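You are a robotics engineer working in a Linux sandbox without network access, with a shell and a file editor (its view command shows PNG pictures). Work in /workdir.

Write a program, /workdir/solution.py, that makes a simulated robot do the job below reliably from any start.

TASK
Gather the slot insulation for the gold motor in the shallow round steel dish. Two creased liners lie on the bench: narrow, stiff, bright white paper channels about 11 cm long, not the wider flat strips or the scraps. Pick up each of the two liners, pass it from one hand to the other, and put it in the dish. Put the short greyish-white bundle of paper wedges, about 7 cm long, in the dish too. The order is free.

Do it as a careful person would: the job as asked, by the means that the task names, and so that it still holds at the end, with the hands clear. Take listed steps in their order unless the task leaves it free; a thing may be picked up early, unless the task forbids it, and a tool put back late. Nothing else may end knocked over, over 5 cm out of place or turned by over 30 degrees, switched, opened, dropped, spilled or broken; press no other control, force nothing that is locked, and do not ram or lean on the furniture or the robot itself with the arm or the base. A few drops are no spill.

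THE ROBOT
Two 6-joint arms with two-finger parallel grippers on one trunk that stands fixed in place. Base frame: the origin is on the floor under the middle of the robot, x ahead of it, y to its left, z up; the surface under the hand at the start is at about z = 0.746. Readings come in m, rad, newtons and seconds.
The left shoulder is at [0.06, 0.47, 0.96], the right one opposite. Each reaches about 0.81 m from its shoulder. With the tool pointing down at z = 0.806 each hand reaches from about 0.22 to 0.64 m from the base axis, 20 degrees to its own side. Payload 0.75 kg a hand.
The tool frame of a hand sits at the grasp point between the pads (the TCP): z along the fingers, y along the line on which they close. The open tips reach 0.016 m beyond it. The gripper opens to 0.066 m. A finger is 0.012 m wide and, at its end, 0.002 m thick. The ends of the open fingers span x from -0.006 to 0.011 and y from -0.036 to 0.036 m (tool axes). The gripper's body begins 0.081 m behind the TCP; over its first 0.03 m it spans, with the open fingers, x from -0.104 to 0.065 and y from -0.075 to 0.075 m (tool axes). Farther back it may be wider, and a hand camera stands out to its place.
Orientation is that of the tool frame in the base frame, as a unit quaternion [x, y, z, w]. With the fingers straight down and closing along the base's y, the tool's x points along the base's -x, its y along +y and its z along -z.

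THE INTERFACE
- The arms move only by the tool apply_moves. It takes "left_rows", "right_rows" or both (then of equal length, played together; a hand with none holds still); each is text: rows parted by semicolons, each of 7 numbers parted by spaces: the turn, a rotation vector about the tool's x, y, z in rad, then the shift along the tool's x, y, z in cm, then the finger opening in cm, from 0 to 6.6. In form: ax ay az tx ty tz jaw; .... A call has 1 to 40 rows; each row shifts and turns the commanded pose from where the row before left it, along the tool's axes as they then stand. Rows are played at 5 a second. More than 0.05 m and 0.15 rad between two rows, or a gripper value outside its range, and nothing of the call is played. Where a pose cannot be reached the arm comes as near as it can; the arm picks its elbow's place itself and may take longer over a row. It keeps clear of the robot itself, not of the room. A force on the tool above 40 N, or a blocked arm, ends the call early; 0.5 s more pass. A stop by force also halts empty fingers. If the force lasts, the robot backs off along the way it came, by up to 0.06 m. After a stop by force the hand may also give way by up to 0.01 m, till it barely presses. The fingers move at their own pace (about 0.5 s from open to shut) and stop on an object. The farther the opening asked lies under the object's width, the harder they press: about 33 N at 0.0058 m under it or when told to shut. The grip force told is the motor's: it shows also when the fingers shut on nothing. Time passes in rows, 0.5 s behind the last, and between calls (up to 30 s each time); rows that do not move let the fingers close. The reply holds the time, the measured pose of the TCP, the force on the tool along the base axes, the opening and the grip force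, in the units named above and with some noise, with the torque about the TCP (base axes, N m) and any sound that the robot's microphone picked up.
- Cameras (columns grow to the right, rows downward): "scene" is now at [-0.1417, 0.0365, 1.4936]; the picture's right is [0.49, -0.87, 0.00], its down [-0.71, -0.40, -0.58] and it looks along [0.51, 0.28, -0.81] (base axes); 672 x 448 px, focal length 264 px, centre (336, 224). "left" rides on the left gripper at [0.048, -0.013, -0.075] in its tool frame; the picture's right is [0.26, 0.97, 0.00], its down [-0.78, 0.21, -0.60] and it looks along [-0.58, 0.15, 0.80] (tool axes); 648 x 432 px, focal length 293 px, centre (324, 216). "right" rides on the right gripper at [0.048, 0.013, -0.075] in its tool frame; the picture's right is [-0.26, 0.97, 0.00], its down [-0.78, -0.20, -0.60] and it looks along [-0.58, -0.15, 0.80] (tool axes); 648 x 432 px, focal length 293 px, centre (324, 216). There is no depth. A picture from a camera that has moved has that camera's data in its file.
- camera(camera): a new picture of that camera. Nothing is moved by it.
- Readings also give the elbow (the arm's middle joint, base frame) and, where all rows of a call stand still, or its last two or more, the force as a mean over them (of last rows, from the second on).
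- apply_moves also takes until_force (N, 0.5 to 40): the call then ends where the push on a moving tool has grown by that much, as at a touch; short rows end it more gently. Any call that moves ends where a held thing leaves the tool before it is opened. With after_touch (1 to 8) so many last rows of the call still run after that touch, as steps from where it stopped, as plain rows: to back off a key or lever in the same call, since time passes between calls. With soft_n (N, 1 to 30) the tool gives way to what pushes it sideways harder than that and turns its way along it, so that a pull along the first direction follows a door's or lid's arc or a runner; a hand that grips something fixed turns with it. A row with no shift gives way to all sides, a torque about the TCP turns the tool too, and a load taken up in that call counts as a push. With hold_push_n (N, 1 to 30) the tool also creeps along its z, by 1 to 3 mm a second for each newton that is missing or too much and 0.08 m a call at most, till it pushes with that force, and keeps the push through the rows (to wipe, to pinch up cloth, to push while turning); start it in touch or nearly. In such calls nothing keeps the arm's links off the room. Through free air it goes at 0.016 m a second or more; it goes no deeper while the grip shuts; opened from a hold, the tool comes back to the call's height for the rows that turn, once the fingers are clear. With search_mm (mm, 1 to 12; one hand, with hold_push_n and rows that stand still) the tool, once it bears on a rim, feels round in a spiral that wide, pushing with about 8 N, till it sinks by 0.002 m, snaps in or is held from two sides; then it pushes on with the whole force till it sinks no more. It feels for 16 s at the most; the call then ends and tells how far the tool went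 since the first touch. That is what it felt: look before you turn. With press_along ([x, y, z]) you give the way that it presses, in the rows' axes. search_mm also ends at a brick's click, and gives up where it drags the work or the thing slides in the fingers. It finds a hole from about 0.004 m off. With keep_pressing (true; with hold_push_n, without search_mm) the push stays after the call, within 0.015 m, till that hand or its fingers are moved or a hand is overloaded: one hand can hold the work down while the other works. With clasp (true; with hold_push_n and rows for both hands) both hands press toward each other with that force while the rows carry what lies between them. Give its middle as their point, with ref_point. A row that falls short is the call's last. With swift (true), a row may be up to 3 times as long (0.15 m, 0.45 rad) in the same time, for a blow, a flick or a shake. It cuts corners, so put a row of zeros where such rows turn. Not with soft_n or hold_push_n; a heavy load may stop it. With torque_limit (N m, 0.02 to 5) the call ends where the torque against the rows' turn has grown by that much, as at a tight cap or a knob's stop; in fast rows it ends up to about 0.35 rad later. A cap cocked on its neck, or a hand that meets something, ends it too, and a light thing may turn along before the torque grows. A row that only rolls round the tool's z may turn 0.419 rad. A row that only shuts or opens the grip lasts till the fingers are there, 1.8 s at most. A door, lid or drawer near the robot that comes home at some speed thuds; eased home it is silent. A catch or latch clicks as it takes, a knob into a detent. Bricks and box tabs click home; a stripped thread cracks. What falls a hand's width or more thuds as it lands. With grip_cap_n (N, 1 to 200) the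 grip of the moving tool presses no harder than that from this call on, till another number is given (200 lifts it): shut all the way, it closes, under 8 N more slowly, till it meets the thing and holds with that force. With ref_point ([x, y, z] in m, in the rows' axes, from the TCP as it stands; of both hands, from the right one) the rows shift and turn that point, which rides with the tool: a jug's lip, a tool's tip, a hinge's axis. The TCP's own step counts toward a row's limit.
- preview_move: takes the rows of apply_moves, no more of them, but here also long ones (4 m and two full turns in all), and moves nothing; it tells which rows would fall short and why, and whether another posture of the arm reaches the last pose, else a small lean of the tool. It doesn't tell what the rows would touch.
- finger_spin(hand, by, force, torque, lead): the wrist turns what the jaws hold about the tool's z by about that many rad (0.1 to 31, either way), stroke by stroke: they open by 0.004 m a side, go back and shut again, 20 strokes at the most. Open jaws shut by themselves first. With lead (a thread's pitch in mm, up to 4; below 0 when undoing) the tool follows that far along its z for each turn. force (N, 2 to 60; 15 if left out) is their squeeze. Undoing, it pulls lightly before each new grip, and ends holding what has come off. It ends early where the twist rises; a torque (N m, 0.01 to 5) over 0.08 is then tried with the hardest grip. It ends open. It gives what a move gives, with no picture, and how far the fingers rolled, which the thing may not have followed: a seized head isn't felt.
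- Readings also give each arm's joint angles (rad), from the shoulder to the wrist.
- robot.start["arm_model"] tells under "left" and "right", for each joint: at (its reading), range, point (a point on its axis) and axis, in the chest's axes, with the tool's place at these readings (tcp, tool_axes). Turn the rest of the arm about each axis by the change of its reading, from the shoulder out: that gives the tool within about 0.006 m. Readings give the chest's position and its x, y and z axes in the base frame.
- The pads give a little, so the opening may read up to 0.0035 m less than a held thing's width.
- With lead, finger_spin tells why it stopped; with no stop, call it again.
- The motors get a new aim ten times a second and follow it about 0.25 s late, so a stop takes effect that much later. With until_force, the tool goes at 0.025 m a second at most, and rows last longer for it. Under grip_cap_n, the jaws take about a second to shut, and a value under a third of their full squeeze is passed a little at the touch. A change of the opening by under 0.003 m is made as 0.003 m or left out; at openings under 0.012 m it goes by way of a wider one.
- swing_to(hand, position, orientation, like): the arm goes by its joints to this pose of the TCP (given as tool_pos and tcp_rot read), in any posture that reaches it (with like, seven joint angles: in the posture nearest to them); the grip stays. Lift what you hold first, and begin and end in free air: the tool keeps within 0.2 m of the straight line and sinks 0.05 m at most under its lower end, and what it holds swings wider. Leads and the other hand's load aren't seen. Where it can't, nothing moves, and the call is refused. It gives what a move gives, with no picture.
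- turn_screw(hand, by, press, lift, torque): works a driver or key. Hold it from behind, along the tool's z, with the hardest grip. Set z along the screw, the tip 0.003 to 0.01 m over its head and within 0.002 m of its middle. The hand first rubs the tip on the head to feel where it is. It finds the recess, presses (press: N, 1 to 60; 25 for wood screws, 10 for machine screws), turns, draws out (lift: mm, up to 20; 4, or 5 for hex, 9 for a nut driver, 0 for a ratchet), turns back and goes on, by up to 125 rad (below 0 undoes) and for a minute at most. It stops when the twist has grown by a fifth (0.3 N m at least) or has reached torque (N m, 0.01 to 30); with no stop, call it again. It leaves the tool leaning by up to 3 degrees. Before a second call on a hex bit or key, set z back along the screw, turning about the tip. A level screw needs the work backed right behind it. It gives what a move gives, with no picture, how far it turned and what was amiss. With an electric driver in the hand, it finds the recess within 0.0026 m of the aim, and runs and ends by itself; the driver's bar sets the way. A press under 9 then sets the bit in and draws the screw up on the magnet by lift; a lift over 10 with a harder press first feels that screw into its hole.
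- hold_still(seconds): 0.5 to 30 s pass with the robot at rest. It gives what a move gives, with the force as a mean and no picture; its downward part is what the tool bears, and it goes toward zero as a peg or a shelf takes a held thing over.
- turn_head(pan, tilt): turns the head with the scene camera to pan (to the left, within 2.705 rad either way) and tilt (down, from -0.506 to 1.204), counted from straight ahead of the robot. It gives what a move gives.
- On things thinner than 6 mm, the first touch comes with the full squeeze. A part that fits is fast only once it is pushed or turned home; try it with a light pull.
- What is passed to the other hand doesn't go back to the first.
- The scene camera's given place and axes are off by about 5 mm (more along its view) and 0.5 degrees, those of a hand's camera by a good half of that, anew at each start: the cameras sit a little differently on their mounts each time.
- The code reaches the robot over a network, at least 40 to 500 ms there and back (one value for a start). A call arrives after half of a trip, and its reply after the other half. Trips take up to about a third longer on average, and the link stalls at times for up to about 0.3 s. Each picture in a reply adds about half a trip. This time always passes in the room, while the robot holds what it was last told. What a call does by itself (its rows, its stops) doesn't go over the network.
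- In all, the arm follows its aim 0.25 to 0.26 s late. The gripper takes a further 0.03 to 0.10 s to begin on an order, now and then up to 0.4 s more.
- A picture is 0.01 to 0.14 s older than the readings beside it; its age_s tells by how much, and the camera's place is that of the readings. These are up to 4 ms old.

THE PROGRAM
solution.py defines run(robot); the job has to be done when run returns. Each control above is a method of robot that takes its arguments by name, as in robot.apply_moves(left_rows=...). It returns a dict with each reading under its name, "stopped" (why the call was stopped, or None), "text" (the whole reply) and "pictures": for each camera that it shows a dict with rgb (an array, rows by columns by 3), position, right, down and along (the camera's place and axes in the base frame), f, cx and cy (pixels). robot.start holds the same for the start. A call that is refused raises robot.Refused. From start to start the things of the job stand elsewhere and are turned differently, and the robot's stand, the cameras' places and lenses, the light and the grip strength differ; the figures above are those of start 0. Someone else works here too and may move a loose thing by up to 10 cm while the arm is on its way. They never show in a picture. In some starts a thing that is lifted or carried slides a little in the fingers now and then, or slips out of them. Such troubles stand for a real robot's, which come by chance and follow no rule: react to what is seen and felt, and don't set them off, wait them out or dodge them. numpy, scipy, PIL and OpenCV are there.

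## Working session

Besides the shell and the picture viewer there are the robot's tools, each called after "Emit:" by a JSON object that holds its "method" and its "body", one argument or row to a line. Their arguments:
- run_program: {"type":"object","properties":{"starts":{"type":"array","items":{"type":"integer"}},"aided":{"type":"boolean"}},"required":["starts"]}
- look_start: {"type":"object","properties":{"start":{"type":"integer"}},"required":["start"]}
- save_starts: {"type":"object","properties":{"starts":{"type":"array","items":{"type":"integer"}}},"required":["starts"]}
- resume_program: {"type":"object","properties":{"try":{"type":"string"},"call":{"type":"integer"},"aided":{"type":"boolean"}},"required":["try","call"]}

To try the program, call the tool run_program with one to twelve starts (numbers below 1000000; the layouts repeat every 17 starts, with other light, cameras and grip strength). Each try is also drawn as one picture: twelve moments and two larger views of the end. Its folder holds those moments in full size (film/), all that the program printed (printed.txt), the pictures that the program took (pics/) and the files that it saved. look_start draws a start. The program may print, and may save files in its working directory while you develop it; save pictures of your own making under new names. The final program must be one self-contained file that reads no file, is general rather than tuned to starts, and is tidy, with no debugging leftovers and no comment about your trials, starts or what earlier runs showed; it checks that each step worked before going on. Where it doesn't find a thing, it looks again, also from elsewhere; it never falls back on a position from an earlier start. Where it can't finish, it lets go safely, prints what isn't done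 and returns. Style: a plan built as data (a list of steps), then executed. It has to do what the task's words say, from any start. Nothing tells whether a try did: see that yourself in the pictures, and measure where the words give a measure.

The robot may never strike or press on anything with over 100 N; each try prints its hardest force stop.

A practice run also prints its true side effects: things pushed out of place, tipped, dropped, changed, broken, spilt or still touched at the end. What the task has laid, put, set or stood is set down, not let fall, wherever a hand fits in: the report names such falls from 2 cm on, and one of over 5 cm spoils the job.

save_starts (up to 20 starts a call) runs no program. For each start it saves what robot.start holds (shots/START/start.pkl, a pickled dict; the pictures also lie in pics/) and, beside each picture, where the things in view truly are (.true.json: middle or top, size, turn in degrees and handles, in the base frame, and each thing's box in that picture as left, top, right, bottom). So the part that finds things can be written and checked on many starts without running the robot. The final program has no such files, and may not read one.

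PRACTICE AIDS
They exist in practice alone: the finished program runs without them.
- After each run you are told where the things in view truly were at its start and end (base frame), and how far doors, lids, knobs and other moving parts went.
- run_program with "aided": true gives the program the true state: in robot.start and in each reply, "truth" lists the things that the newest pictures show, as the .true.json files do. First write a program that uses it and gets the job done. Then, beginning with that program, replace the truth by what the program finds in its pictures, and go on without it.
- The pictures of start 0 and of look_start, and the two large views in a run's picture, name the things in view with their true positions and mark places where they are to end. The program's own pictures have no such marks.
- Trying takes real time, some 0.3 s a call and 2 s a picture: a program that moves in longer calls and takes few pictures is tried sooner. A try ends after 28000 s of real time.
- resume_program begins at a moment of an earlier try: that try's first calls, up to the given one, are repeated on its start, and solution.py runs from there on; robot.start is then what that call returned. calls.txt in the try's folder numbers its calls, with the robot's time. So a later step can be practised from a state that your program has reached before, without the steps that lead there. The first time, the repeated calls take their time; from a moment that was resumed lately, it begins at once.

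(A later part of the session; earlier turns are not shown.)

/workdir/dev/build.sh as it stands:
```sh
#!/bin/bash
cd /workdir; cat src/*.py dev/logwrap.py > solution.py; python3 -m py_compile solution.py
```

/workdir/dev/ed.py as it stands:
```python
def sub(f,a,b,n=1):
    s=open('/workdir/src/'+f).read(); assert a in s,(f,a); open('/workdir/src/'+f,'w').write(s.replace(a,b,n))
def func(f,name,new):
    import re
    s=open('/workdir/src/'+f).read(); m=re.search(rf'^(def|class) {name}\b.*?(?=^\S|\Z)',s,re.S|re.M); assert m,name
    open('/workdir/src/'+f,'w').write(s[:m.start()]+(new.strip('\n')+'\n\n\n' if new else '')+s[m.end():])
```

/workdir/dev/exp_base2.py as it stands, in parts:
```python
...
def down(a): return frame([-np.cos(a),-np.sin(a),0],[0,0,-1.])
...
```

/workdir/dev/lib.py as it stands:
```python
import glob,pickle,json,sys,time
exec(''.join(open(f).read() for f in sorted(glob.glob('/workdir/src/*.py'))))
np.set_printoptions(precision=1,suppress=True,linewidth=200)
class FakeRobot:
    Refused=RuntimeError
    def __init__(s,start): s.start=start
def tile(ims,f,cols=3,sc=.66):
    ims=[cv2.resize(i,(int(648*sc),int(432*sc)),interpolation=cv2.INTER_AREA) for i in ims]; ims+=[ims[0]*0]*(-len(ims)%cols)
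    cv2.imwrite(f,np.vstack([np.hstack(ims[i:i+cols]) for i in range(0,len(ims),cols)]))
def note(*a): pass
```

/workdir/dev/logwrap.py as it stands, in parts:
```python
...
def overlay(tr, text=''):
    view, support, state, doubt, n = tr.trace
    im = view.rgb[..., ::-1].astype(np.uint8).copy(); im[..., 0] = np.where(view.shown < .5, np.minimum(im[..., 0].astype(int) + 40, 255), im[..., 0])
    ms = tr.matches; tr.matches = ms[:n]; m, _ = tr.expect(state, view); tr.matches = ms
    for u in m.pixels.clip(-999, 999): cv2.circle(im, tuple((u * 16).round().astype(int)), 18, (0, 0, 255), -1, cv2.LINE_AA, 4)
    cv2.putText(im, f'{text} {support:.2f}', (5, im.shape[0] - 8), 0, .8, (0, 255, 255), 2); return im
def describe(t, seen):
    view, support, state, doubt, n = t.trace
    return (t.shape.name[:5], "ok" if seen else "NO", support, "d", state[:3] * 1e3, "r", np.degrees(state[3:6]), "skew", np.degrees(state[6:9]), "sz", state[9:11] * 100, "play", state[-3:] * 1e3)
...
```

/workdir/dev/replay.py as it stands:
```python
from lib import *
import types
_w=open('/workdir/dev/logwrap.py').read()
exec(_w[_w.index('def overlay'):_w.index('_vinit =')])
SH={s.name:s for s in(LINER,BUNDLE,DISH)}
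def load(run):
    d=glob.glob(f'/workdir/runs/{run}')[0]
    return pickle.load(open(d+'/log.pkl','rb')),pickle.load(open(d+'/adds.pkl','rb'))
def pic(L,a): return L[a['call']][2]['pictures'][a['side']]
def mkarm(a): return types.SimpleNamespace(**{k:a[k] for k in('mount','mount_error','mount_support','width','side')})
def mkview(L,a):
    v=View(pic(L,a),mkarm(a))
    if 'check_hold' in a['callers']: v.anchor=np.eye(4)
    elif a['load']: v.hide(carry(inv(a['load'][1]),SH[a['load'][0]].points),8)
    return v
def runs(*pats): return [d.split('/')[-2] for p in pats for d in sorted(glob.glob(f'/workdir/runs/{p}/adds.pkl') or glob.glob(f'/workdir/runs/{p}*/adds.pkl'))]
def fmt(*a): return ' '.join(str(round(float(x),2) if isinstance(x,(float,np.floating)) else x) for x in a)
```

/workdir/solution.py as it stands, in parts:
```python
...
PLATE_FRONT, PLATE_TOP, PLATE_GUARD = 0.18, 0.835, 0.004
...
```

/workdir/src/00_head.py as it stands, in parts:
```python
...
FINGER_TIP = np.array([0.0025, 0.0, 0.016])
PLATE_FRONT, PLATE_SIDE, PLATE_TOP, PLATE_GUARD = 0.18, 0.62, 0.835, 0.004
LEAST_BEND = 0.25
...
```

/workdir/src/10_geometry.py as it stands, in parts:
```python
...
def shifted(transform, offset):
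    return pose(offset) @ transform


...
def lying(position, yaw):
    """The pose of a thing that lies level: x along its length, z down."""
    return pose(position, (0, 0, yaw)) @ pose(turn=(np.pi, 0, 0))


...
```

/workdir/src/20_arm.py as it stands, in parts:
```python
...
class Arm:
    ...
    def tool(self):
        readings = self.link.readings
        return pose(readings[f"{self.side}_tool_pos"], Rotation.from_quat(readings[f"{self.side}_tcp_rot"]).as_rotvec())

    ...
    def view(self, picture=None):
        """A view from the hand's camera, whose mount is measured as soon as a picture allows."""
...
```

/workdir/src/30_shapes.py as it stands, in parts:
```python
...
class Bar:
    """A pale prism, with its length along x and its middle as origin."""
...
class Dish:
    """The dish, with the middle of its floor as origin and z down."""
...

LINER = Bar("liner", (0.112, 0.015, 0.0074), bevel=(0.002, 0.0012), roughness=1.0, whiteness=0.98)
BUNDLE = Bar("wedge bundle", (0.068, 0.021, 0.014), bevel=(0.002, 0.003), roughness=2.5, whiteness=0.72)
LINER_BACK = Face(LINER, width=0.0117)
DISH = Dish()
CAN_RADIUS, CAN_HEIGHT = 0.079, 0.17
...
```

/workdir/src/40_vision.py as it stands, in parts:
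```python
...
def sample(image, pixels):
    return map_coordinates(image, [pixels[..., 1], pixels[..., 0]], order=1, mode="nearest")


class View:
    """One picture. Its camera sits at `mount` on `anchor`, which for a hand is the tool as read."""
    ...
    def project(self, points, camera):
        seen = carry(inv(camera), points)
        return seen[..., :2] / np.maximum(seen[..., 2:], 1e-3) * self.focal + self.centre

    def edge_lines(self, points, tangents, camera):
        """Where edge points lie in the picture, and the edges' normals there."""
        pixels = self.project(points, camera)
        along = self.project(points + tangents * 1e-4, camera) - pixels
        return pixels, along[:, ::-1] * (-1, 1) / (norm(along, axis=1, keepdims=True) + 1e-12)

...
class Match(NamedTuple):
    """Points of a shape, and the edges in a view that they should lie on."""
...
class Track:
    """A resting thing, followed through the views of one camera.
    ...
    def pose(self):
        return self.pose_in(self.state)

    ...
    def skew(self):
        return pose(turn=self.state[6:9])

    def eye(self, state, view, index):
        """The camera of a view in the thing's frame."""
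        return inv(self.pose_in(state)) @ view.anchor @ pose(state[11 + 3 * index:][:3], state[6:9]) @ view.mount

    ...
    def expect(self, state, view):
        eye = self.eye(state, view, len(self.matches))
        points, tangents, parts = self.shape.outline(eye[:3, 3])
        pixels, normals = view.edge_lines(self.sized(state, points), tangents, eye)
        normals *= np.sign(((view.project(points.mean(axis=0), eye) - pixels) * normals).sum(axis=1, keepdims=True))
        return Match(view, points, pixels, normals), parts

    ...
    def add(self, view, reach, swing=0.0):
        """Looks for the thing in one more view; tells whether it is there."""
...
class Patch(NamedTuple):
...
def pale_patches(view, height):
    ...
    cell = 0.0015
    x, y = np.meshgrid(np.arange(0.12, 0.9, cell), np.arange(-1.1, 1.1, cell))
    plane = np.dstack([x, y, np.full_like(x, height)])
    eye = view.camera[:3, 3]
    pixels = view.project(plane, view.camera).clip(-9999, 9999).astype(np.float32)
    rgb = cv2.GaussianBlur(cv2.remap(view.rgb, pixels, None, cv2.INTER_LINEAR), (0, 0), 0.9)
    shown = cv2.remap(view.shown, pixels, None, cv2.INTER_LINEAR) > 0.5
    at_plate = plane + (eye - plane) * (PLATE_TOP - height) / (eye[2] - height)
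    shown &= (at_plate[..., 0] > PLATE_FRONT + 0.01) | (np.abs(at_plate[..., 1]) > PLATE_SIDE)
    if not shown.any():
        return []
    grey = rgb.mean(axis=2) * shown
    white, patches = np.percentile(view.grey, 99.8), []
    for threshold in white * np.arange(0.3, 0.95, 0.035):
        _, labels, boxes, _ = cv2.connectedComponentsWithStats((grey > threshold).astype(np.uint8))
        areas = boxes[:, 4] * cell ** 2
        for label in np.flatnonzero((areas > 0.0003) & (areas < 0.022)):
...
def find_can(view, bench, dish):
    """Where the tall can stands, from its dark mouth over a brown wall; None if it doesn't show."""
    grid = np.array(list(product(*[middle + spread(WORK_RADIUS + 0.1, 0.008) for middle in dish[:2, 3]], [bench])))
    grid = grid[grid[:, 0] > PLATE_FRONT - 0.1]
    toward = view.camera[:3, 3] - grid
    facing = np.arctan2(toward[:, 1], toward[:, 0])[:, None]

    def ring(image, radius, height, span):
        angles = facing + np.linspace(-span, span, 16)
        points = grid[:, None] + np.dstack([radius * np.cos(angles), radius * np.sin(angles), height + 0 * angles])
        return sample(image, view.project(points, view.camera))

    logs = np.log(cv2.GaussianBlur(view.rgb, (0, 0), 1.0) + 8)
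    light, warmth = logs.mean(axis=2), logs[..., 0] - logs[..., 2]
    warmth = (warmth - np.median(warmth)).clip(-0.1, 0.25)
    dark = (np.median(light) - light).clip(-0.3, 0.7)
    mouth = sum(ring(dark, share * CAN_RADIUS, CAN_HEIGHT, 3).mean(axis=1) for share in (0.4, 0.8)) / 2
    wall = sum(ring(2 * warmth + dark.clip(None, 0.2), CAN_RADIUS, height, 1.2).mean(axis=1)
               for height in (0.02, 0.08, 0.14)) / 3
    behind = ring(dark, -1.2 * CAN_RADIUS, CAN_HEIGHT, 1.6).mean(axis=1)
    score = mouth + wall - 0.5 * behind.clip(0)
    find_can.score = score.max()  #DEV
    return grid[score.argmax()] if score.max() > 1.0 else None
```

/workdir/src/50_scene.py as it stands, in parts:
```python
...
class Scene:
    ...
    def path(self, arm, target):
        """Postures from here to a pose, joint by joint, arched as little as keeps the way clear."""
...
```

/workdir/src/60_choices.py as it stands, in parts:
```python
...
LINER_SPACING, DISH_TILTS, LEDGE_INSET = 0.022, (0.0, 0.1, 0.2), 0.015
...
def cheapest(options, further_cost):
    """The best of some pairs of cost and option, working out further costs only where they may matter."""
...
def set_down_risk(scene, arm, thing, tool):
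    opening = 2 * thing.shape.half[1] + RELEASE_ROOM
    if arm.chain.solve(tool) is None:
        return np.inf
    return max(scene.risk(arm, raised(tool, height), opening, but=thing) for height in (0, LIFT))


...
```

```bash
cd /workdir; cat > /tmp/e.py <<'E'
import sys;sys.path.insert(0,'/workdir/dev')
from ed import *
func('60_choices.py','place_on_ledge','''
def place_on_ledge(scene, arm, thing, grip=None):
    """A place for a liner on the robot's own plate, with the held end jutting out over the front edge."""
    grip = thing.grip if grip is None else grip
    middle = (PLATE_FRONT - LEDGE_INSET, 0, PLATE_TOP + LINER.half[2])
    options = [(0.0, lying(middle, yaw)) for yaw in (0, np.pi) if thing.shape is LINER]
    return cheapest(options, lambda place: set_down_risk(scene, arm, thing, place @ grip))
''')
E
python3 /tmp/e.py; OMP_NUM_THREADS=1 python3 dev/t_plan2.py 38 65 49; dev/build.sh
```

```text
38 8s | R 0.7 0/46 LEDGE 0.5 | L 1.2 0/46 meet 4.2 -28/2 put 1.0 z-4 | R 0.9 0/46 LEDGE 0.5 | L 1.2 0/46 meet 4.2 -28/2 put 1.1 z-4 | R 1.9 -30/3 put 0.7 z-14 
65 9s | R 0.7 0/46 LEDGE 0.5 | L 1.2 0/46 meet 4.2 -28/2 put 0.8 z-4 | R 0.7 0/46 LEDGE 0.5 | L 1.2 0/46 meet 4.1 -32/3 put 0.9 z-4 | R 1.9 -30/3 put 0.7 z-14 
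49 7s | L 0.6 0/46 LEDGE 0.5 | R 1.2 0/46 meet 4.2 -24/2 put 0.6 z-4 | L 0.7 0/46 LEDGE 0.5 | R 1.2 0/46 meet 4.2 -24/2 put 0.7 z-4 | L 2.9 -30/3 put 0.4 z-14 
```

Emit:
{"method": "run_program", "body": {
  "starts": [17,23],
  "aided": true
}}

```text
start 17: the program ran to its end; ended at 436 s after 201 calls; force stops 0; side effects: none; picture: runs/016_start17/film.png
truly, at the start (base frame, m): creased slot liner middle [0.346, 0.815, 0.763], turned -160.0 degrees; steel parts dish middle [0.579, 0.817, 0.78], turned 143.0 degrees; creased slot liner middle [0.493, 0.574, 0.763], turned 40.0 degrees; short wedge bundle middle [0.659, 0.599, 0.766], turned 138.0 degrees
truly, at the end (base frame, m): creased slot liner middle [0.579, 0.828, 0.776], turned 118.0 degrees; steel parts dish middle [0.58, 0.818, 0.78], turned 142.0 degrees; creased slot liner middle [0.589, 0.807, 0.776], turned 119.0 degrees; short wedge bundle middle [0.577, 0.816, 0.787], turned 119.0 degrees
Both liners and the wedge bundle are in the dish.

start 23: the program ran to its end; ended at 392 s after 212 calls; force stops 0; side effects: none; picture: runs/016_start23/film.png
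truly, at the start (base frame, m): creased slot liner middle [0.531, -0.455, 0.763], turned 23.0 degrees; steel parts dish middle [0.634, -0.614, 0.78], turned -64.0 degrees; creased slot liner middle [0.488, -0.507, 0.763], turned 45.0 degrees; short wedge bundle middle [0.444, -0.786, 0.766], turned 42.0 degrees
truly, at the end (base frame, m): creased slot liner middle [0.634, -0.627, 0.776], turned 77.0 degrees; steel parts dish middle [0.634, -0.614, 0.78], turned -64.0 degrees; creased slot liner middle [0.638, -0.603, 0.776], turned 76.0 degrees; short wedge bundle middle [0.632, -0.614, 0.787], turned 77.0 degrees
Both liners and the wedge bundle are in the dish.
```

```bash
cd /workdir; cat > dev/ledge.py <<'E'
from replay import *
ims=[]
for r in runs(*sys.argv[1:]):
    L,A=load(r);N=open(f'runs/{r}/notes.txt').read().split('\n')
    for k,l in enumerate(N):
        if 'lay_on_ledge' in l:
            i0=int(l[:3]);side=l.split()[3];n=0
            i1=int(next(x for x in N[k+1:] if 's pick_up' in x or 'withdraw' in x)[:3])
            for i in range(i0+1,i1):
                nm,kw,rep=L[i]
                if nm!='camera':continue
                t=[(np.array(t['centre'])*1e3,t.get('yaw_deg',t.get('turn_deg',t.get('turn')))) for t in rep.get('truth',[]) if 'creased' in t['name'] and abs(t['centre'][1])<.1]
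                if n in(0,4,5): print(r,i,np.array(rep[side+'_tool_pos'])*1e3,*t)
                if n in(0,2,4,5): ims.append(np.array(rep['pictures'][side]['rgb'],np.uint8)[...,::-1])
                n+=1
tile(ims,'pics/v.png',4,.7)
E
python3 dev/ledge.py 016; grep -h "survey" runs/016*/notes.txt | cut -c1-200; sed -n 22,40p runs/016_start17/notes.txt | cut -c1-200
```

```text
  4 4s survey
  6 survey 0 dish [579.6 816.2 763.3] can [835.6 632.2 750. ] [346.7 814.4] [491.  570.7] [666.6 604.5]
  4 4s survey
  6 survey 0 dish [ 647.8 -614.4  764. ] can [  511.8 -1214.4   750. ] [ 498.7 -504.7] [ 542.3 -452.4] [ 459.5 -791.5]
 37 travel left arch 0.0 off [-0.2 -0.2 -0.1] [  0.  -95.4  92.5  -0.1  93.2  -0.3]
 38 78s pick_up right 1
 39 travel right arch 0.0 off [-0.7  1.  -2.9] [  70.4  -48.3   56.    -0.1   82.5 -109.5]
 40 #6 liner ok 0.89 d [ 3.3 19.5  0. ] r [ 0.1 -0.4  0.9] skew [-1.   1.3 -0.7] sz [ 0.  -0.5] play [-0.  0.  0.]
 42 #7 liner ok 0.95 d [ 2.5 16.1  0.4] r [-0.2 -0.4  0.8] skew [-2.4  0.9 -1.1] sz [ 0.1 -0.4] play [ 0.1 -0.2 -0.1]
 45 #8 liner ok 0.92 d [ 2.7 16.3 -0.9] r [-0.6 -0.4  0.6] skew [-2.1  1.3 -1.5] sz [ 0.2 -0.6] play [-0.3  0.  -0.2]
 48 lower [ 0.6  3.  -1. ] lag 0.0 Fz 3.6 4.3
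 49 #9 liner ok 0.92 d [ 2.5 16.4 -1.5] r [-0.9 -0.6  0.3] skew [-1.9  1.3 -1.8] sz [ 0.2 -0.7] play [-0.   0.1 -0.1]
 49 touch [ 0.7 -2.7  0.3] grip [0. 0. 0.]
 50 closed right 14.0 15.8
 52 #10 liner ok 0.82 d [-1.3 -0.  -1.1] r [-0.2 -0.5  0.8] skew [-0.  0. -0.] sz [-0.   0.4] play [0.  0.3 0.1]
 52 106s hand_over left 1
 52 meet [340.  -0. 970.] -15.0 lean -28.0
 53 travel right arch 0.0 off [-0.2 -0.8 -3.4] [ 43.8 -53.1 105.1 -36.8 -57.7 -69.4]
 54 travel left arch 0.0 off [ 1.4  0.8 -0.5] [ -40.3  -58.8  118.1   55.1  -71.7 -114.8]
 55 #11 liner ok 0.95 d [-25.4   9.5   1.6] r [ 1.1 -1.6  4.4] skew [-1.1  0.4 -2.1] sz [ 0.2 -0.8] play [-0.1  0.   0. ]
 57 #12 liner ok 0.92 d [-25.8  12.2   0.9] r [1.3 1.2 4.7] skew [-3.1 -0.3 -0.6] sz [ 0.9 -4. ] play [-0.  -0.1 -2.1]
 59 #13 liner ok 0.9 d [-27.8  12.5   1.2] r [1.5 3.4 4.9] skew [-2.9  1.1 -0.2] sz [ 1. -4.] play [-0.1  0.  -0.3]
 61 take [0.8 0.5 0.3] [ 0.  -0.1 -0. ]Traceback (most recent call last):
  File "/workdir/dev/ledge.py", line 13, in <module>
    if n in(0,4,5): print(r,i,np.array(rep[side+'_tool_pos'])*1e3,*t)
                                       ~~~^^^^^^^^^^^^^^^^^^
KeyError: 'left_tool_pos'
```

View /workdir/pics/v.png

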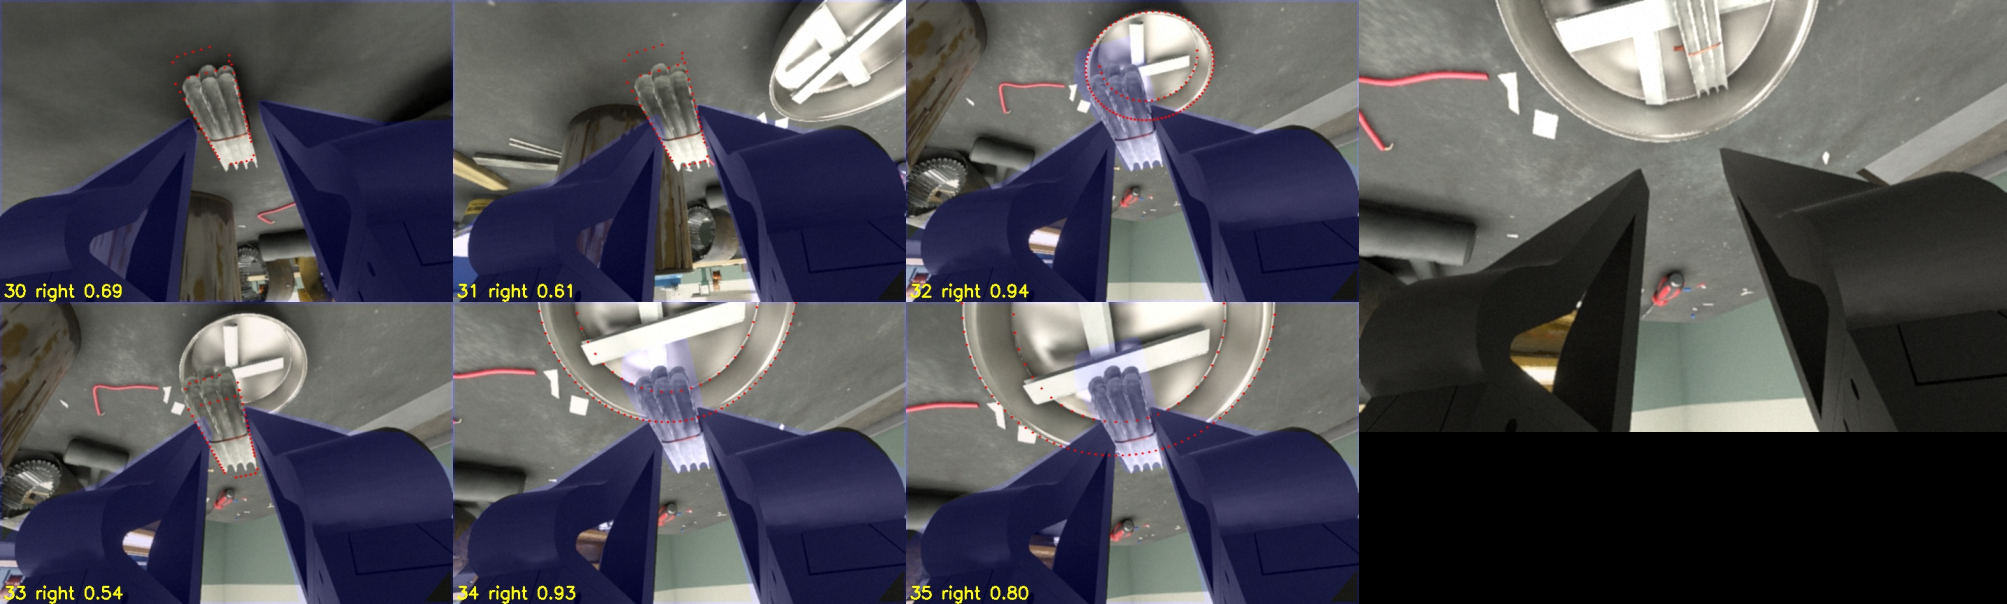

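```bash
cd /workdir; sed -i "s/np.array(rep\[side+'_tool_pos'\])/np.array(L[i-1][2][side+'_tool_pos'])/" dev/ledge.py; python3 dev/ledge.py 016; grep -l varnish shots/23/pics/*.true.json | head -1 | xargs python3 -c "
import json,sys
for t in json.load(open(sys.argv[1]))['things']: print(t['name'],t['centre'])"
```

```text
016_start17 23 [211.3   0.1 950.3] (array([173.,  10., 939.]), None)
016_start17 33 [209.8   1.9 855.8] (array([172.,  12., 844.]), None)
016_start17 36 [211.8   1.5 957.6] (array([172.,  12., 837.]), None)
016_start17 101 [209.    1.6 954.6] (array([173.,  11., 943.]), None)
016_start17 112 [208.3   1.4 855.8] (array([173.,  11., 844.]), None)
016_start17 115 [208.    2.2 956. ] (array([172.,  12., 837.]), None)
016_start23 25 [211.5  -0.4 949.6] (array([172.,  -9., 944.]), None)
016_start23 36 [211.2  -0.4 853.7] (array([172.,  -8., 848.]), None)
016_start23 39 [209.4   0.8 955.8] (array([172.,  -8., 837.]), None)
016_start23 108 [207.6   0.4 951.8] (array([169.,  -9., 944.]), None)
016_start23 119 [207.1  -0.8 854.3] (array([169., -10., 846.]), None)
016_start23 122 [206.5  -1.6 955.9] (array([169., -10., 837.]), None)Traceback (most recent call last):
  File "<string>", line 3, in <module>
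    for t in json.load(open(sys.argv[1]))['things']: print(t['name'],t['centre'])
                            ~~~~~~~~^^^
IndexError: list index out of range
```

View /workdir/pics/v.png

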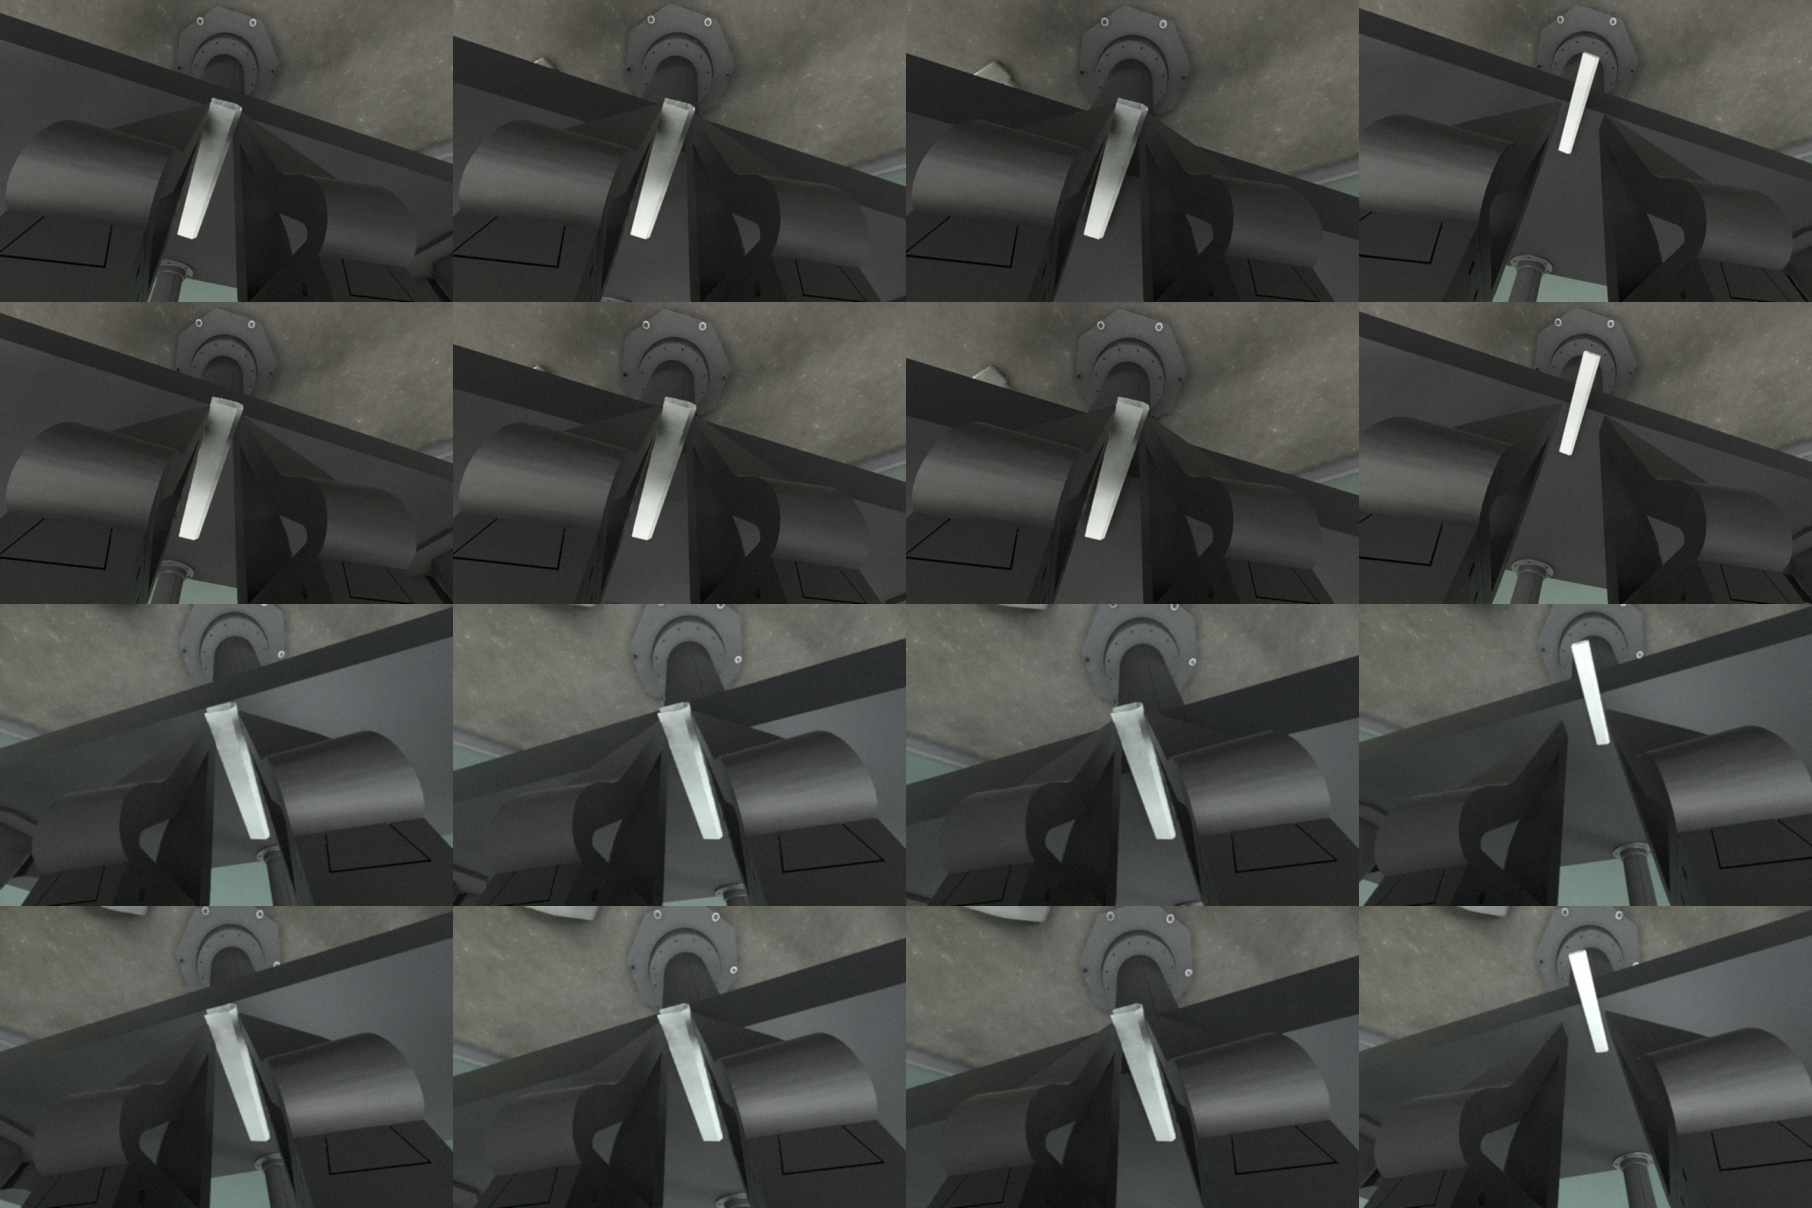

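```bash
cd /workdir; ls -la pics/v.png; grep -h -o '"name": "[^"]*"' shots/*/pics/*.true.json | sort | uniq -c
```

```text
-rw-r--r-- 1 agent agent 2835212 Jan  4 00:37 pics/v.png
      3 "name": "blue sleeve offcut"
      6 "name": "cotton tape bobbin"
    462 "name": "creased slot liner"
     39 "name": "flat liner blank"
     81 "name": "flat steel bar"
    195 "name": "open varnish can"
    150 "name": "paper offcut"
    255 "name": "paper scrap"
    123 "name": "red wire offcut"
    231 "name": "short wedge bundle"
    231 "name": "steel parts dish"
    117 "name": "white wire offcut"
     12 "name": "wooden tamping stick"
```

```bash
cd /workdir; cat > /tmp/a.py <<'E'
import sys;sys.path.insert(0,'/workdir/dev')
from replay import *
# geometry of the plate's front face, in the frame of the liner that lies on it
for r in runs('016'):
    L,A=load(r)
    for tn in sorted({a['track'] for a in A if a['callers'][:2]==['look','pick_up'] and a['guess'][2,3]>.8}):
        aa=[a for a in A if a['track']==tn];t=Track(LINER,aa[0]['guess'],aa[0]['doubt'][:3],aa[0]['doubt'][3:6])
        vs=[mkview(L,a) for a in aa]
        for a,v in zip(aa,vs): t.add(v,*a['args'][0])
        tr=next(x for x in L[aa[0]['call']][2]['truth'] if 'creased' in x['name'] and abs(x['centre'][1])<.1)
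        K=[k for k in tr if 'turn' in k or 'yaw' in k][0];yaw=np.radians((tr[K]+90+90)%180-90)
        W=lying(tr['centre'],yaw);cams=[W@t.eye(t.state,v,i) for i,v in enumerate(vs)]
        ys=np.linspace(-.15,.15,120)
        def score(x,z,sg):
            s=0
            for v,c in zip(vs,cams):
                p,n=v.edge_lines(np.c_[ys*0+x,ys,ys*0+z],np.tile((0,1.,0),(120,1)),c);n*=np.sign(n[:,1:])
                g=np.log(v.grey+5);s+=(np.tanh(sg*(sample(g,p+1.5*n)-sample(g,p-1.5*n))*5)*sample(v.shown,p)).sum()
            return s
        top=max((score(x,.833,1),x) for x in np.arange(.17,.2,.0005))
        low=max((score(top[1],z,-1),z) for z in np.arange(.77,.83,.0005))
        print(r,tr['centre'],round(np.degrees(yaw)),'top',np.round(top,4)*[1,1e3],'low',np.round(low,4)*[1,1e3])
L,A=load('016_start23');p=next(x[2]['pictures']['scene'] for x in L if x[0]=='camera' and x[1]['camera']=='scene');v=View(p)
im=v.rgb[...,::-1].astype(np.uint8).copy()
tr=[x for c in L for x in (c[2].get('truth',[]) if not isinstance(c[2],str) else []) if 'varnish' in x['name']][0];print(tr)
for c,col in (((.5118,-1.2144),(0,0,255)),(tr['centre'][:2],(0,255,0))):
  for h in(0,CAN_HEIGHT):
    for a in np.linspace(0,6.28,24): cv2.circle(im,tuple(v.project(np.array([c[0]+.079*np.cos(a),c[1]+.079*np.sin(a),.75+h]),v.camera).astype(int)),1,col,-1)
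cv2.imwrite('pics/v.png',im)
E
python3 /tmp/a.py
```

```text
016_start17 [0.172, 0.012, 0.837] 2 top [117.5 175.5] low [256.6 770. ]
016_start17 [0.172, 0.012, 0.837] 2 top [122.4 175. ] low [238.2 770. ]
016_start23 [0.172, -0.008, 0.837] -2 top [ 65.8 175.5] low [156. 773.]
016_start23 [0.169, -0.01, 0.837] -2 top [ 63.2 175.5] low [166.4 773.5]
{'name': 'open varnish can', 'centre': [0.461, -0.966, 0.844], 'size': [0.157, 0.156, 0.17], 'yaw': 62.0, 'tilt': 0, 'foot_top_z': [0.759, 0.929]}
```

View /workdir/pics/v.png

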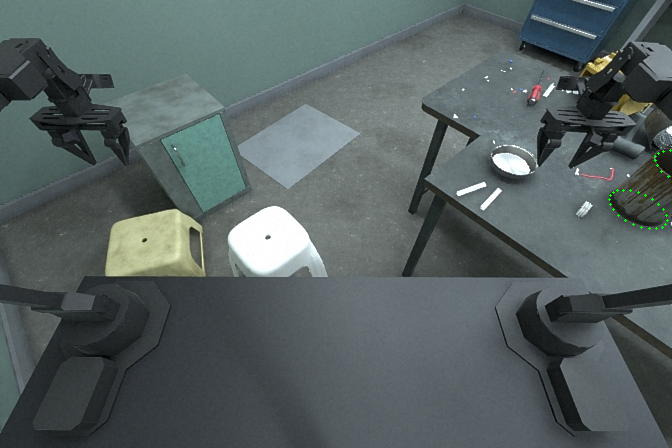

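```bash
cd /workdir; cat > /tmp/e.py <<'E'
import sys;sys.path.insert(0,'/workdir/dev')
from ed import *
sub('00_head.py','= 0.18, 0.62, 0.835, 0.004','= 0.1755, 0.58, 0.833, 0.008')
sub('30_shapes.py','''LINER = Bar(''','''class Ledge:
    """The dark front face of the robot's plate, with the middle of its upper edge as origin and z down."""

    name, roughness, height = "edge of the robot's plate", 1.0, 0.061

    def outline(self, eye):
        """Points and tangents on the lower and the fainter upper edge, and the part that each belongs to."""
        points = [(0, y, z) for z, count in ((self.height, 48), (0, 16)) for y in np.linspace(-0.16, 0.16, count)]
        return np.array(points), np.tile((0, 1.0, 0), (64, 1)), np.arange(64) // 24


LINER = Bar(''')
sub('30_shapes.py','DISH = Dish()','DISH, LEDGE = Dish(), Ledge()')
sub('40_vision.py','''        return Match(view, points, pixels, normals), parts''','''        return Match(view, points, pixels, -normals if self.shape is LEDGE else normals), parts''')
sub('40_vision.py','''    score = mouth + wall - 0.5 * behind.clip(0)
''','''    score = (mouth + wall - 0.5 * behind.clip(0)) * ring(view.shown, CAN_RADIUS, CAN_HEIGHT, 3).min(axis=1)
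''')
sub('40_vision.py','at_plate[..., 0] > PLATE_FRONT + 0.01)','at_plate[..., 0] > PLATE_FRONT + 0.014)')
E
python3 /tmp/e.py; cat > /tmp/a.py <<'E'
import sys;sys.path.insert(0,'/workdir/dev')
from replay import *
ims=[]
for r in runs('016'):
    L,A=load(r);N=open(f'runs/{r}/notes.txt').read().split('\n')
    for k,l in enumerate(N):
        if 'lay_on_ledge' in l:
            i0=int(l[:3]);a=[a for a in A if a['call']<=i0][-1];s=a['state'];grip=inv(shifted(a['guess']@pose(turn=s[3:6]),s[:3]))
            cs=[i for i in range(i0+1,i0+20) if L[i][0]=='camera'][:4]
            t=Track(LEDGE,lying((PLATE_FRONT,0,PLATE_TOP),0),(.015,.001,.005),(.005,.005,.02))
            for i in cs:
                b=dict(a,call=i,callers=['look']);v=mkview(L,b);ok=t.add(v,*((.012,.04) if t.matches else (.055,.2)))
                rel=inv(t.pose)@v.anchor@pose(t.state[-3:])@t.skew@inv(grip)
                tr=next(x for x in L[i][2]['truth'] if 'creased' in x['name'] and abs(x['centre'][1])<.1)
                print(r,fmt(*describe(t,ok)[1:9]),'err',(rel[:3,3]*[1,0,-1]+[PLATE_FRONT,0,PLATE_TOP]-np.array(tr['centre'])*[1,0,1])*1e3);ims.append(overlay(t))
tile(ims[:4]+ims[8:12],'pics/v.png',4,.6)
E
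python3 /tmp/a.py
```

```text
016_start17 ok 0.82 d [-7.9  0.   1.5] r [-0.   0.   0.3] skew [ 2.  -2.2 -1.7] err [ 0.7  0.  -2. ]
016_start17 ok 0.93 d [-6.9  0.   2.9] r [-0.   0.   0.3] skew [ 2.7 -2.1 -1.5] err [-0.7  0.  -3.3]
016_start17 ok 0.96 d [-6.  -0.   3.5] r [-0.   0.1  0.2] skew [ 2.8 -1.8 -1.5] err [-2.2  0.  -4.2]
016_start17 ok 0.98 d [-4.7 -0.   4.9] r [-0.   0.1  0.2] skew [ 3.  -1.5 -1.5] err [-3.4  0.  -5.9]
016_start17 ok 0.77 d [-7.9  0.   1.4] r [-0.   0.   0.3] skew [ 2.2 -2.1 -1.7] err [-0.3  0.  -2.3]
016_start17 ok 0.93 d [-6.7  0.   3.1] r [-0.   0.   0.2] skew [ 2.6 -1.9 -1.6] err [-1.9  0.  -4. ]
016_start17 ok 0.96 d [-5.9  0.   3.8] r [-0.   0.1  0.3] skew [ 2.8 -1.7 -1.5] err [-2.7  0.  -4.5]
016_start17 ok 0.98 d [-5.3 -0.   4.4] r [-0.   0.1  0.3] skew [ 2.9 -1.6 -1.5] err [-3.4  0.  -4.9]
016_start23 ok 0.78 d [-1.1 -0.   1.3] r [ 0.   0.  -0.3] skew [-0.5 -3.2  1.9] err [-6.3  0.  -5.2]
016_start23 ok 0.75 d [-1.9  0.   1.6] r [ 0.   0.  -0.2] skew [-2.3 -3.5  1.5] err [-5.4  0.  -4.4]
016_start23 ok 0.86 d [-2.   0.   1.1] r [ 0.   0.1 -0.2] skew [-2.4 -3.4  1.5] err [-5.5  0.  -4.5]
016_start23 ok 0.88 d [-1.1  0.   1.9] r [ 0.   0.1 -0.2] skew [-2.6 -3.2  1.4] err [-7.   0.  -5.9]
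016_start23 ok 0.76 d [-1.6  0.   1.2] r [ 0.   0.  -0.3] skew [-0.9 -3.3  1.7] err [-2.9  0.  -4.1]
016_start23 ok 0.76 d [-2.2  0.   1.8] r [ 0.   0.1 -0.2] skew [-2.8 -3.5  1.3] err [-1.9  0.  -4.5]
016_start23 ok 0.84 d [-1.3  0.   3. ] r [ 0.   0.1 -0.2] skew [-3.4 -3.4  1.1] err [-2.8  0.  -5.8]
016_start23 ok 0.88 d [-0.4  0.   4.3] r [ 0.   0.1 -0.2] skew [-3.9 -3.2  1. ] err [-4.   0.  -7.1]
```

View /workdir/pics/v.png

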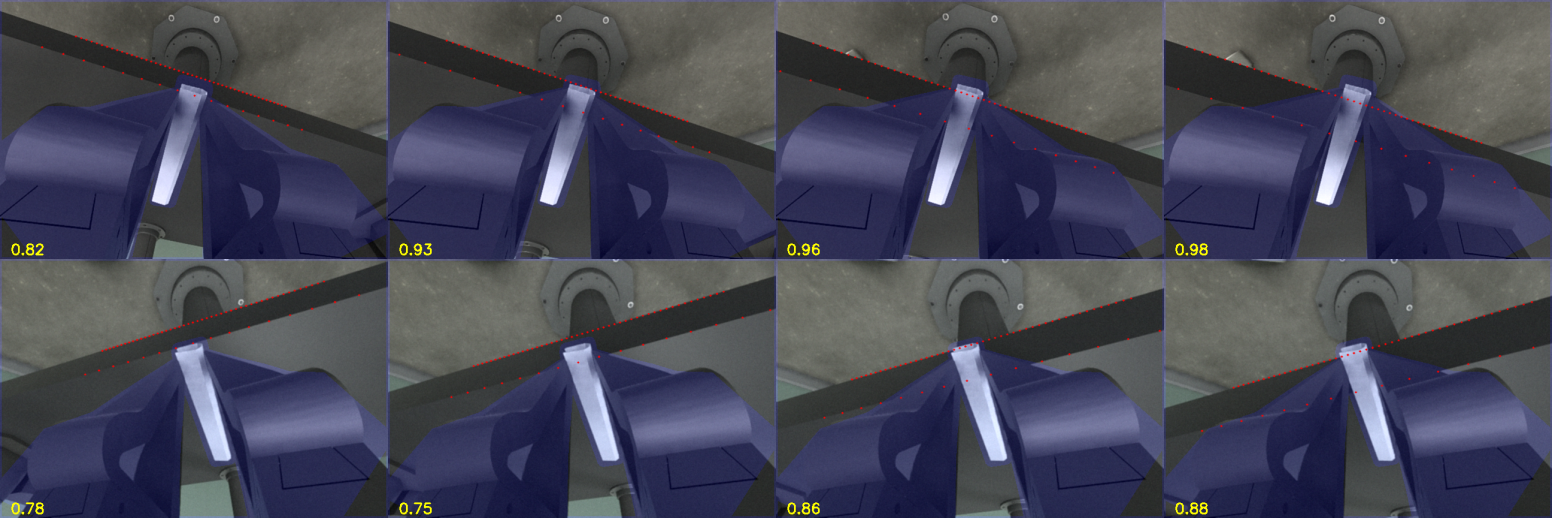

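```bash
cd /workdir; sed -i 's/^ims=\[\]/ims=[];LEDGE.height=float(sys.argv[1])/; s/print(r,fmt(\*describe(t,ok)\[1:9\])/i in cs[1::2] and print(r,carry(grip,FINGER_TIP)*1e3,fmt(*describe(t,ok)[1:5],*describe(t,ok)[7:11])/; s/^tile.*//' /tmp/a.py; for h in .055 .05; do python3 /tmp/a.py $h; done; grep -h -B3 "lay_on_ledge" runs/016*/notes.txt | cut -c1-150 | grep -v "closed\|lay_on"
```

```text
016_start17 [47.7 -1.   2.8] ok 0.92 d [-8.6  0.   5.7] skew [ 2.8 -3.7 -1.4] sz [0.  3.3] err [ 0.1  0.  -4.7]
016_start17 [47.7 -1.   2.8] ok 0.97 d [-4.1 -0.   7.6] skew [ 3.  -2.4 -1.5] sz [0.  6.7] err [-4.9  0.  -7.3]
016_start17 [46.2 -0.6  2.3] ok 0.93 d [-8.7  0.   5.5] skew [ 2.4 -3.6 -1.7] sz [-0.   3.3] err [-0.7  0.  -4.9]
016_start17 [46.2 -0.6  2.3] ok 0.97 d [-3.9 -0.   8. ] skew [ 2.9 -2.3 -1.5] sz [0.  6.6] err [-5.7  0.  -7.6]
016_start23 [48.2  0.1  3.8] ok 0.75 d [-3.6  0.   4.4] skew [-2.3 -5.2  1.5] sz [-0.   3.1] err [-4.6  0.  -5.7]
016_start23 [48.2  0.1  3.8] ok 0.86 d [2.1 0.  7.8] skew [-3.5 -3.6  1.1] sz [-0.   7.1] err [-11.    0.  -10.9]
016_start23 [44.8  0.2  3.3] ok 0.76 d [-4.2  0.   4.3] skew [-2.8 -5.2  1.2] sz [0. 3.] err [-0.8  0.  -5.5]
016_start23 [44.8  0.2  3.3] ok 0.87 d [0.5 0.  7.6] skew [-4.  -4.   0.9] sz [0.  6.6] err [-5.9  0.  -9.4]
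016_start17 [47.7 -1.   2.8] ok 0.93 d [-9.6  0.   9.1] skew [ 2.7 -5.2 -1.4] sz [0.  5.3] err [ 0.3  0.  -6.7]
016_start17 [47.7 -1.   2.8] ok 0.97 d [-2.1 -0.  11.7] skew [ 3.  -3.  -1.5] sz [-0.  10.8] err [ -7.8   0.  -10.5]
016_start17 [46.2 -0.6  2.3] ok 0.94 d [-10.   -0.    8.8] skew [ 2.6 -5.1 -1.6] sz [0.  5.5] err [-0.3  0.  -6.9]
016_start17 [46.2 -0.6  2.3] ok 0.97 d [-2.4 -0.  11.9] skew [ 2.9 -3.  -1.6] sz [-0.  10.9] err [ -8.1   0.  -10.4]
016_start23 [48.2  0.1  3.8] ok 0.76 d [-4.6  0.   7.6] skew [-2.1 -6.7  1.5] sz [0.  5.2] err [-4.3  0.  -7.4]
016_start23 [48.2  0.1  3.8] ok 0.87 d [ 4.   0.  11.6] skew [-3.6 -4.3  1.1] sz [-0.  11.2] err [-13.7   0.  -13.7]
016_start23 [44.8  0.2  3.3] ok 0.77 d [-5.6  0.   7. ] skew [-2.6 -6.7  1.3] sz [0.  4.8] err [-0.1  0.  -6.9]
016_start23 [44.8  0.2  3.3] ok 0.89 d [ 2.  0. 11.] skew [-3.9 -4.6  0.9] sz [ 0.  10.4] err [ -8.1   0.  -11.9]
 18 touch [ 0.7 -0.1 -1.5] grip [0. 0. 0.]
 21 #5 liner ok 0.89 d [-2.4 -0.1 -0.4] r [-0.8  0.1  1.3] skew [-0.  0. -0.] sz [0.1 0.2] play [0.  0.8 0. ]
--
 95 touch [ 0.8  0.6 -0.9] grip [  0.   0. 180.]
 98 #22 liner ok 0.89 d [-0.5 -0.  -0.3] r [-0.1 -1.   0.7] skew [-0.  0. -0.] sz [ 0.1 -0.5] play [0.  0.2 0. ]
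--
 19 touch [ 0.4  0.3 -1.8] grip [0. 0. 0.]
 22 #5 liner ok 0.76 d [-2.6  0.  -0.4] r [-1.3  1.9 -0.2] skew [ 0. -0.  0.] sz [-0.   0.2] play [ 0.  -0.1  0. ]
--
102 touch [ 0.2 -0.3 -1.8] grip [0. 0. 0.]
105 #22 liner ok 0.67 d [ 0.8  0.  -0.5] r [-0.9  1.  -0.3] skew [ 0. -0.  0.] sz [-0.   1.1] play [-0.  -0.2  0.1]
```

```bash
cd /workdir; for h in .066 .07; do python3 /tmp/a.py $h | cut -c 30-; done
```

```text
ok 0.93 d [-6.1  0.   0.5] skew [ 2.6 -1.  -1.6] sz [ 0.  -0.4] err [-0.9  0.  -1.8]
ok 0.98 d [-6.4  0.   1.6] skew [ 3.  -1.2 -1.5] sz [-0.  -1.4] err [-1.1  0.  -3. ]
ok 0.93 d [-6.2 -0.   0.3] skew [ 2.5 -1.  -1.6] sz [-0.  -0.3] err [-1.7  0.  -1.8]
ok 0.98 d [-6.8  0.   1.2] skew [ 2.9 -1.3 -1.5] sz [ 0.  -1.6] err [-1.3  0.  -2.2]
ok 0.75 d [-0.9  0.  -0.2] skew [-2.8 -2.4  1.3] sz [-0.  -0.5] err [-5.9  0.  -3.6]
ok 0.87 d [-1.3 -0.   1.1] skew [-3.9 -2.6  1. ] sz [ 0. -1.] err [-6.1  0.  -5.7]
ok 0.77 d [-1.3  0.  -0.5] skew [-3.1 -2.4  1.2] sz [ 0.  -0.4] err [-2.2  0.  -3. ]
ok 0.9 d [-1.4 -0.   1.9] skew [-4.4 -2.7  0.8] sz [ 0.  -1.2] err [-2.4  0.  -5.4]
ok 0.91 d [-5.1 -0.  -1. ] skew [ 2.7 -0.1 -1.6] sz [-0.  -1.5] err [-1.3  0.  -1. ]
ok 0.97 d [-7.1  0.  -0.3] skew [ 3.1 -0.8 -1.5] sz [-0.  -4.3] err [ 0.1  0.  -1.5]
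ok 0.93 d [-4.7  0.  -0.6] skew [ 2.4 -0.1 -1.6] sz [ 0.  -1.4] err [-2.6  0.  -1.8]
ok 0.97 d [-6.9  0.  -0.1] skew [ 2.9 -0.8 -1.5] sz [ 0.  -4.3] err [-0.6  0.  -1.3]
ok 0.75 d [-0.1  0.  -1.9] skew [-2.9 -1.5  1.3] sz [ 0.  -1.8] err [-6.2  0.  -2.6]
ok 0.87 d [-2.3 -0.  -1.1] skew [-3.8 -2.3  1.1] sz [ 0. -4.] err [-4.7  0.  -3.9]
ok 0.77 d [-0.1  0.  -1.7] skew [-3.  -1.6  1.2] sz [-0.  -1.4] err [-2.9  0.  -2.5]
ok 0.9 d [-2.1 -0.  -0.2] skew [-4.2 -2.3  1. ] sz [ 0. -4.] err [-1.2  0.  -3.7]
```

```bash
cd /workdir; sed -i 's/1.0, 0.061/1.0, 0.065/' src/30_shapes.py; cat > dev/puterr.py <<'E'
from replay import *
E=[]
for r in runs(*sys.argv[1:]):
    L,A=load(r)
    for i,a in enumerate(A):
        if a['callers'][:2]==['check_hold','put_in_dish'] and a['shape']=='liner':
            s=a['state'];P=shifted(a['guess']@pose(turn=s[3:6]),s[:3]);b=A[i+2];u=b['state']
            v=mkview(L,b);tool=v.anchor@pose(u[-3:],u[6:9]);D=shifted(b['guess']@pose(turn=u[3:6]),u[:3])
            T=L[b['call']][2]['truth'];d=np.array(next(t for t in T if 'dish' in t['name'])['centre'])-[0,0,.0075]
            c=np.array(max((t['centre'] for t in T if 'creased' in t['name']),key=lambda c:c[2]))
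            e=[(tool@Q)[:3,:3].T@((tool@Q)[:3,3]-D[:3,3]-(c-d))*1e3 for Q in(a['guess'],P)];E.append(e)
            print(r[4:],i+1,f"{a['support']:.2f}",e[0],e[1],round(s[10]*100,1),end=' | ' if len(E)%2 else '\n')
print('\nmean',np.mean(E,0).ravel(),'std',np.std(E,0).ravel())
E
python3 dev/puterr.py 009 010 016
```

```text
start13 11 0.66 [-3.7  0.2  4. ] [-4.2  0.9  4.3] -2.9 | start13 24 0.66 [-7.4 -0.4  5.1] [-5.1 -0.9  4.3] 0.4
start14 19 0.81 [-20.6   1.7   4.8] [-14.    3.2  10.8] -1.7 | start14 36 0.63 [-13.5   1.4   2.2] [-11.9   2.3   4.7] -1.8
start2 11 0.77 [ 0.1 -0.4  1. ] [-5.7  0.3  2.6] -4.3 | start2 24 0.49 [ 0.9 -0.2 -1.2] [0.1 0.5 0.8] -4.6
start3 11 0.72 [-4.4 -0.6  1.5] [-2.4 -0.4  1.4] 0.8 | start3 29 0.72 [-7.4 -0.7  4.9] [-4.7  0.2  9.2] -3.6
start7 11 0.85 [-0.2 -0.6  3.3] [-1.6 -0.7  4. ] -1.4 | start7 29 0.81 [-3.8 -0.8  5.6] [-2.9 -1.2  5.4] 0.1
start9 11 0.77 [-1.8 -0.6  4.1] [-5.  -1.1  4.4] -2.4 | start9 24 0.66 [0.5 0.5 0.3] [1.2 0.5 0.8] 0.0
start108 11 0.75 [1.8 0.4 1. ] [1.5 0.3 0.9] 0.6 | start108 29 0.95 [0.9 1.1 1.5] [-1.5  1.2  1.2] -0.6
start110 11 0.66 [ 2.9  0.4 -2.3] [ 3.2  0.3 -3.3] 3.2 | start110 24 0.77 [ 3.7 -0.3  2.2] [ 1.  -0.4  1. ] -1.3
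start112 11 0.94 [ 6.8 -0.2 -5. ] [ 9.2 -0.4 -6.1] 2.7 | start112 29 0.81 [ 2.1  0.5 -0.4] [ 1.7  0.5 -1.1] -0.5
start113 16 0.83 [0.  0.1 0.4] [-0.4  0.   0.2] 1.3 | start113 34 0.82 [-0.6  0.7  0.1] [-1.4  0.8  0.3] -0.4
start114 11 0.64 [ 1.  -0.5  4.5] [ 1.8 -0.6  2.6] -1.6 | start114 24 0.94 [17.2 -0.  -7.2] [12.7 -0.2 -6.5] 0.3
start118 11 0.70 [ 1.6  0.9 -0.1] [ 2.   0.8 -0.2] -0.9 | start118 24 0.84 [ 5.2  0.6 -3.2] [10.5  0.6 -5.2] 5.1
start17 15 0.85 [ 5.4  0.2 -5.2] [ 8.2  0.2 -6.2] 4.0 | start17 32 0.84 [ 6.1 -0.9 -2.7] [ 9.6 -0.8 -5.4] 5.5
start23 15 0.80 [ 3.2  0.3 -1.6] [ 2.7  0.2 -1.2] -1.2 | start23 32 0.73 [0.4 0.2 0.2] [ 0.8  0.1 -0.2] -0.1

mean [-0.1  0.1  0.6  0.2  0.2  0.8] std [6.7 0.7 3.3 6.1 0.9 4.3]
```

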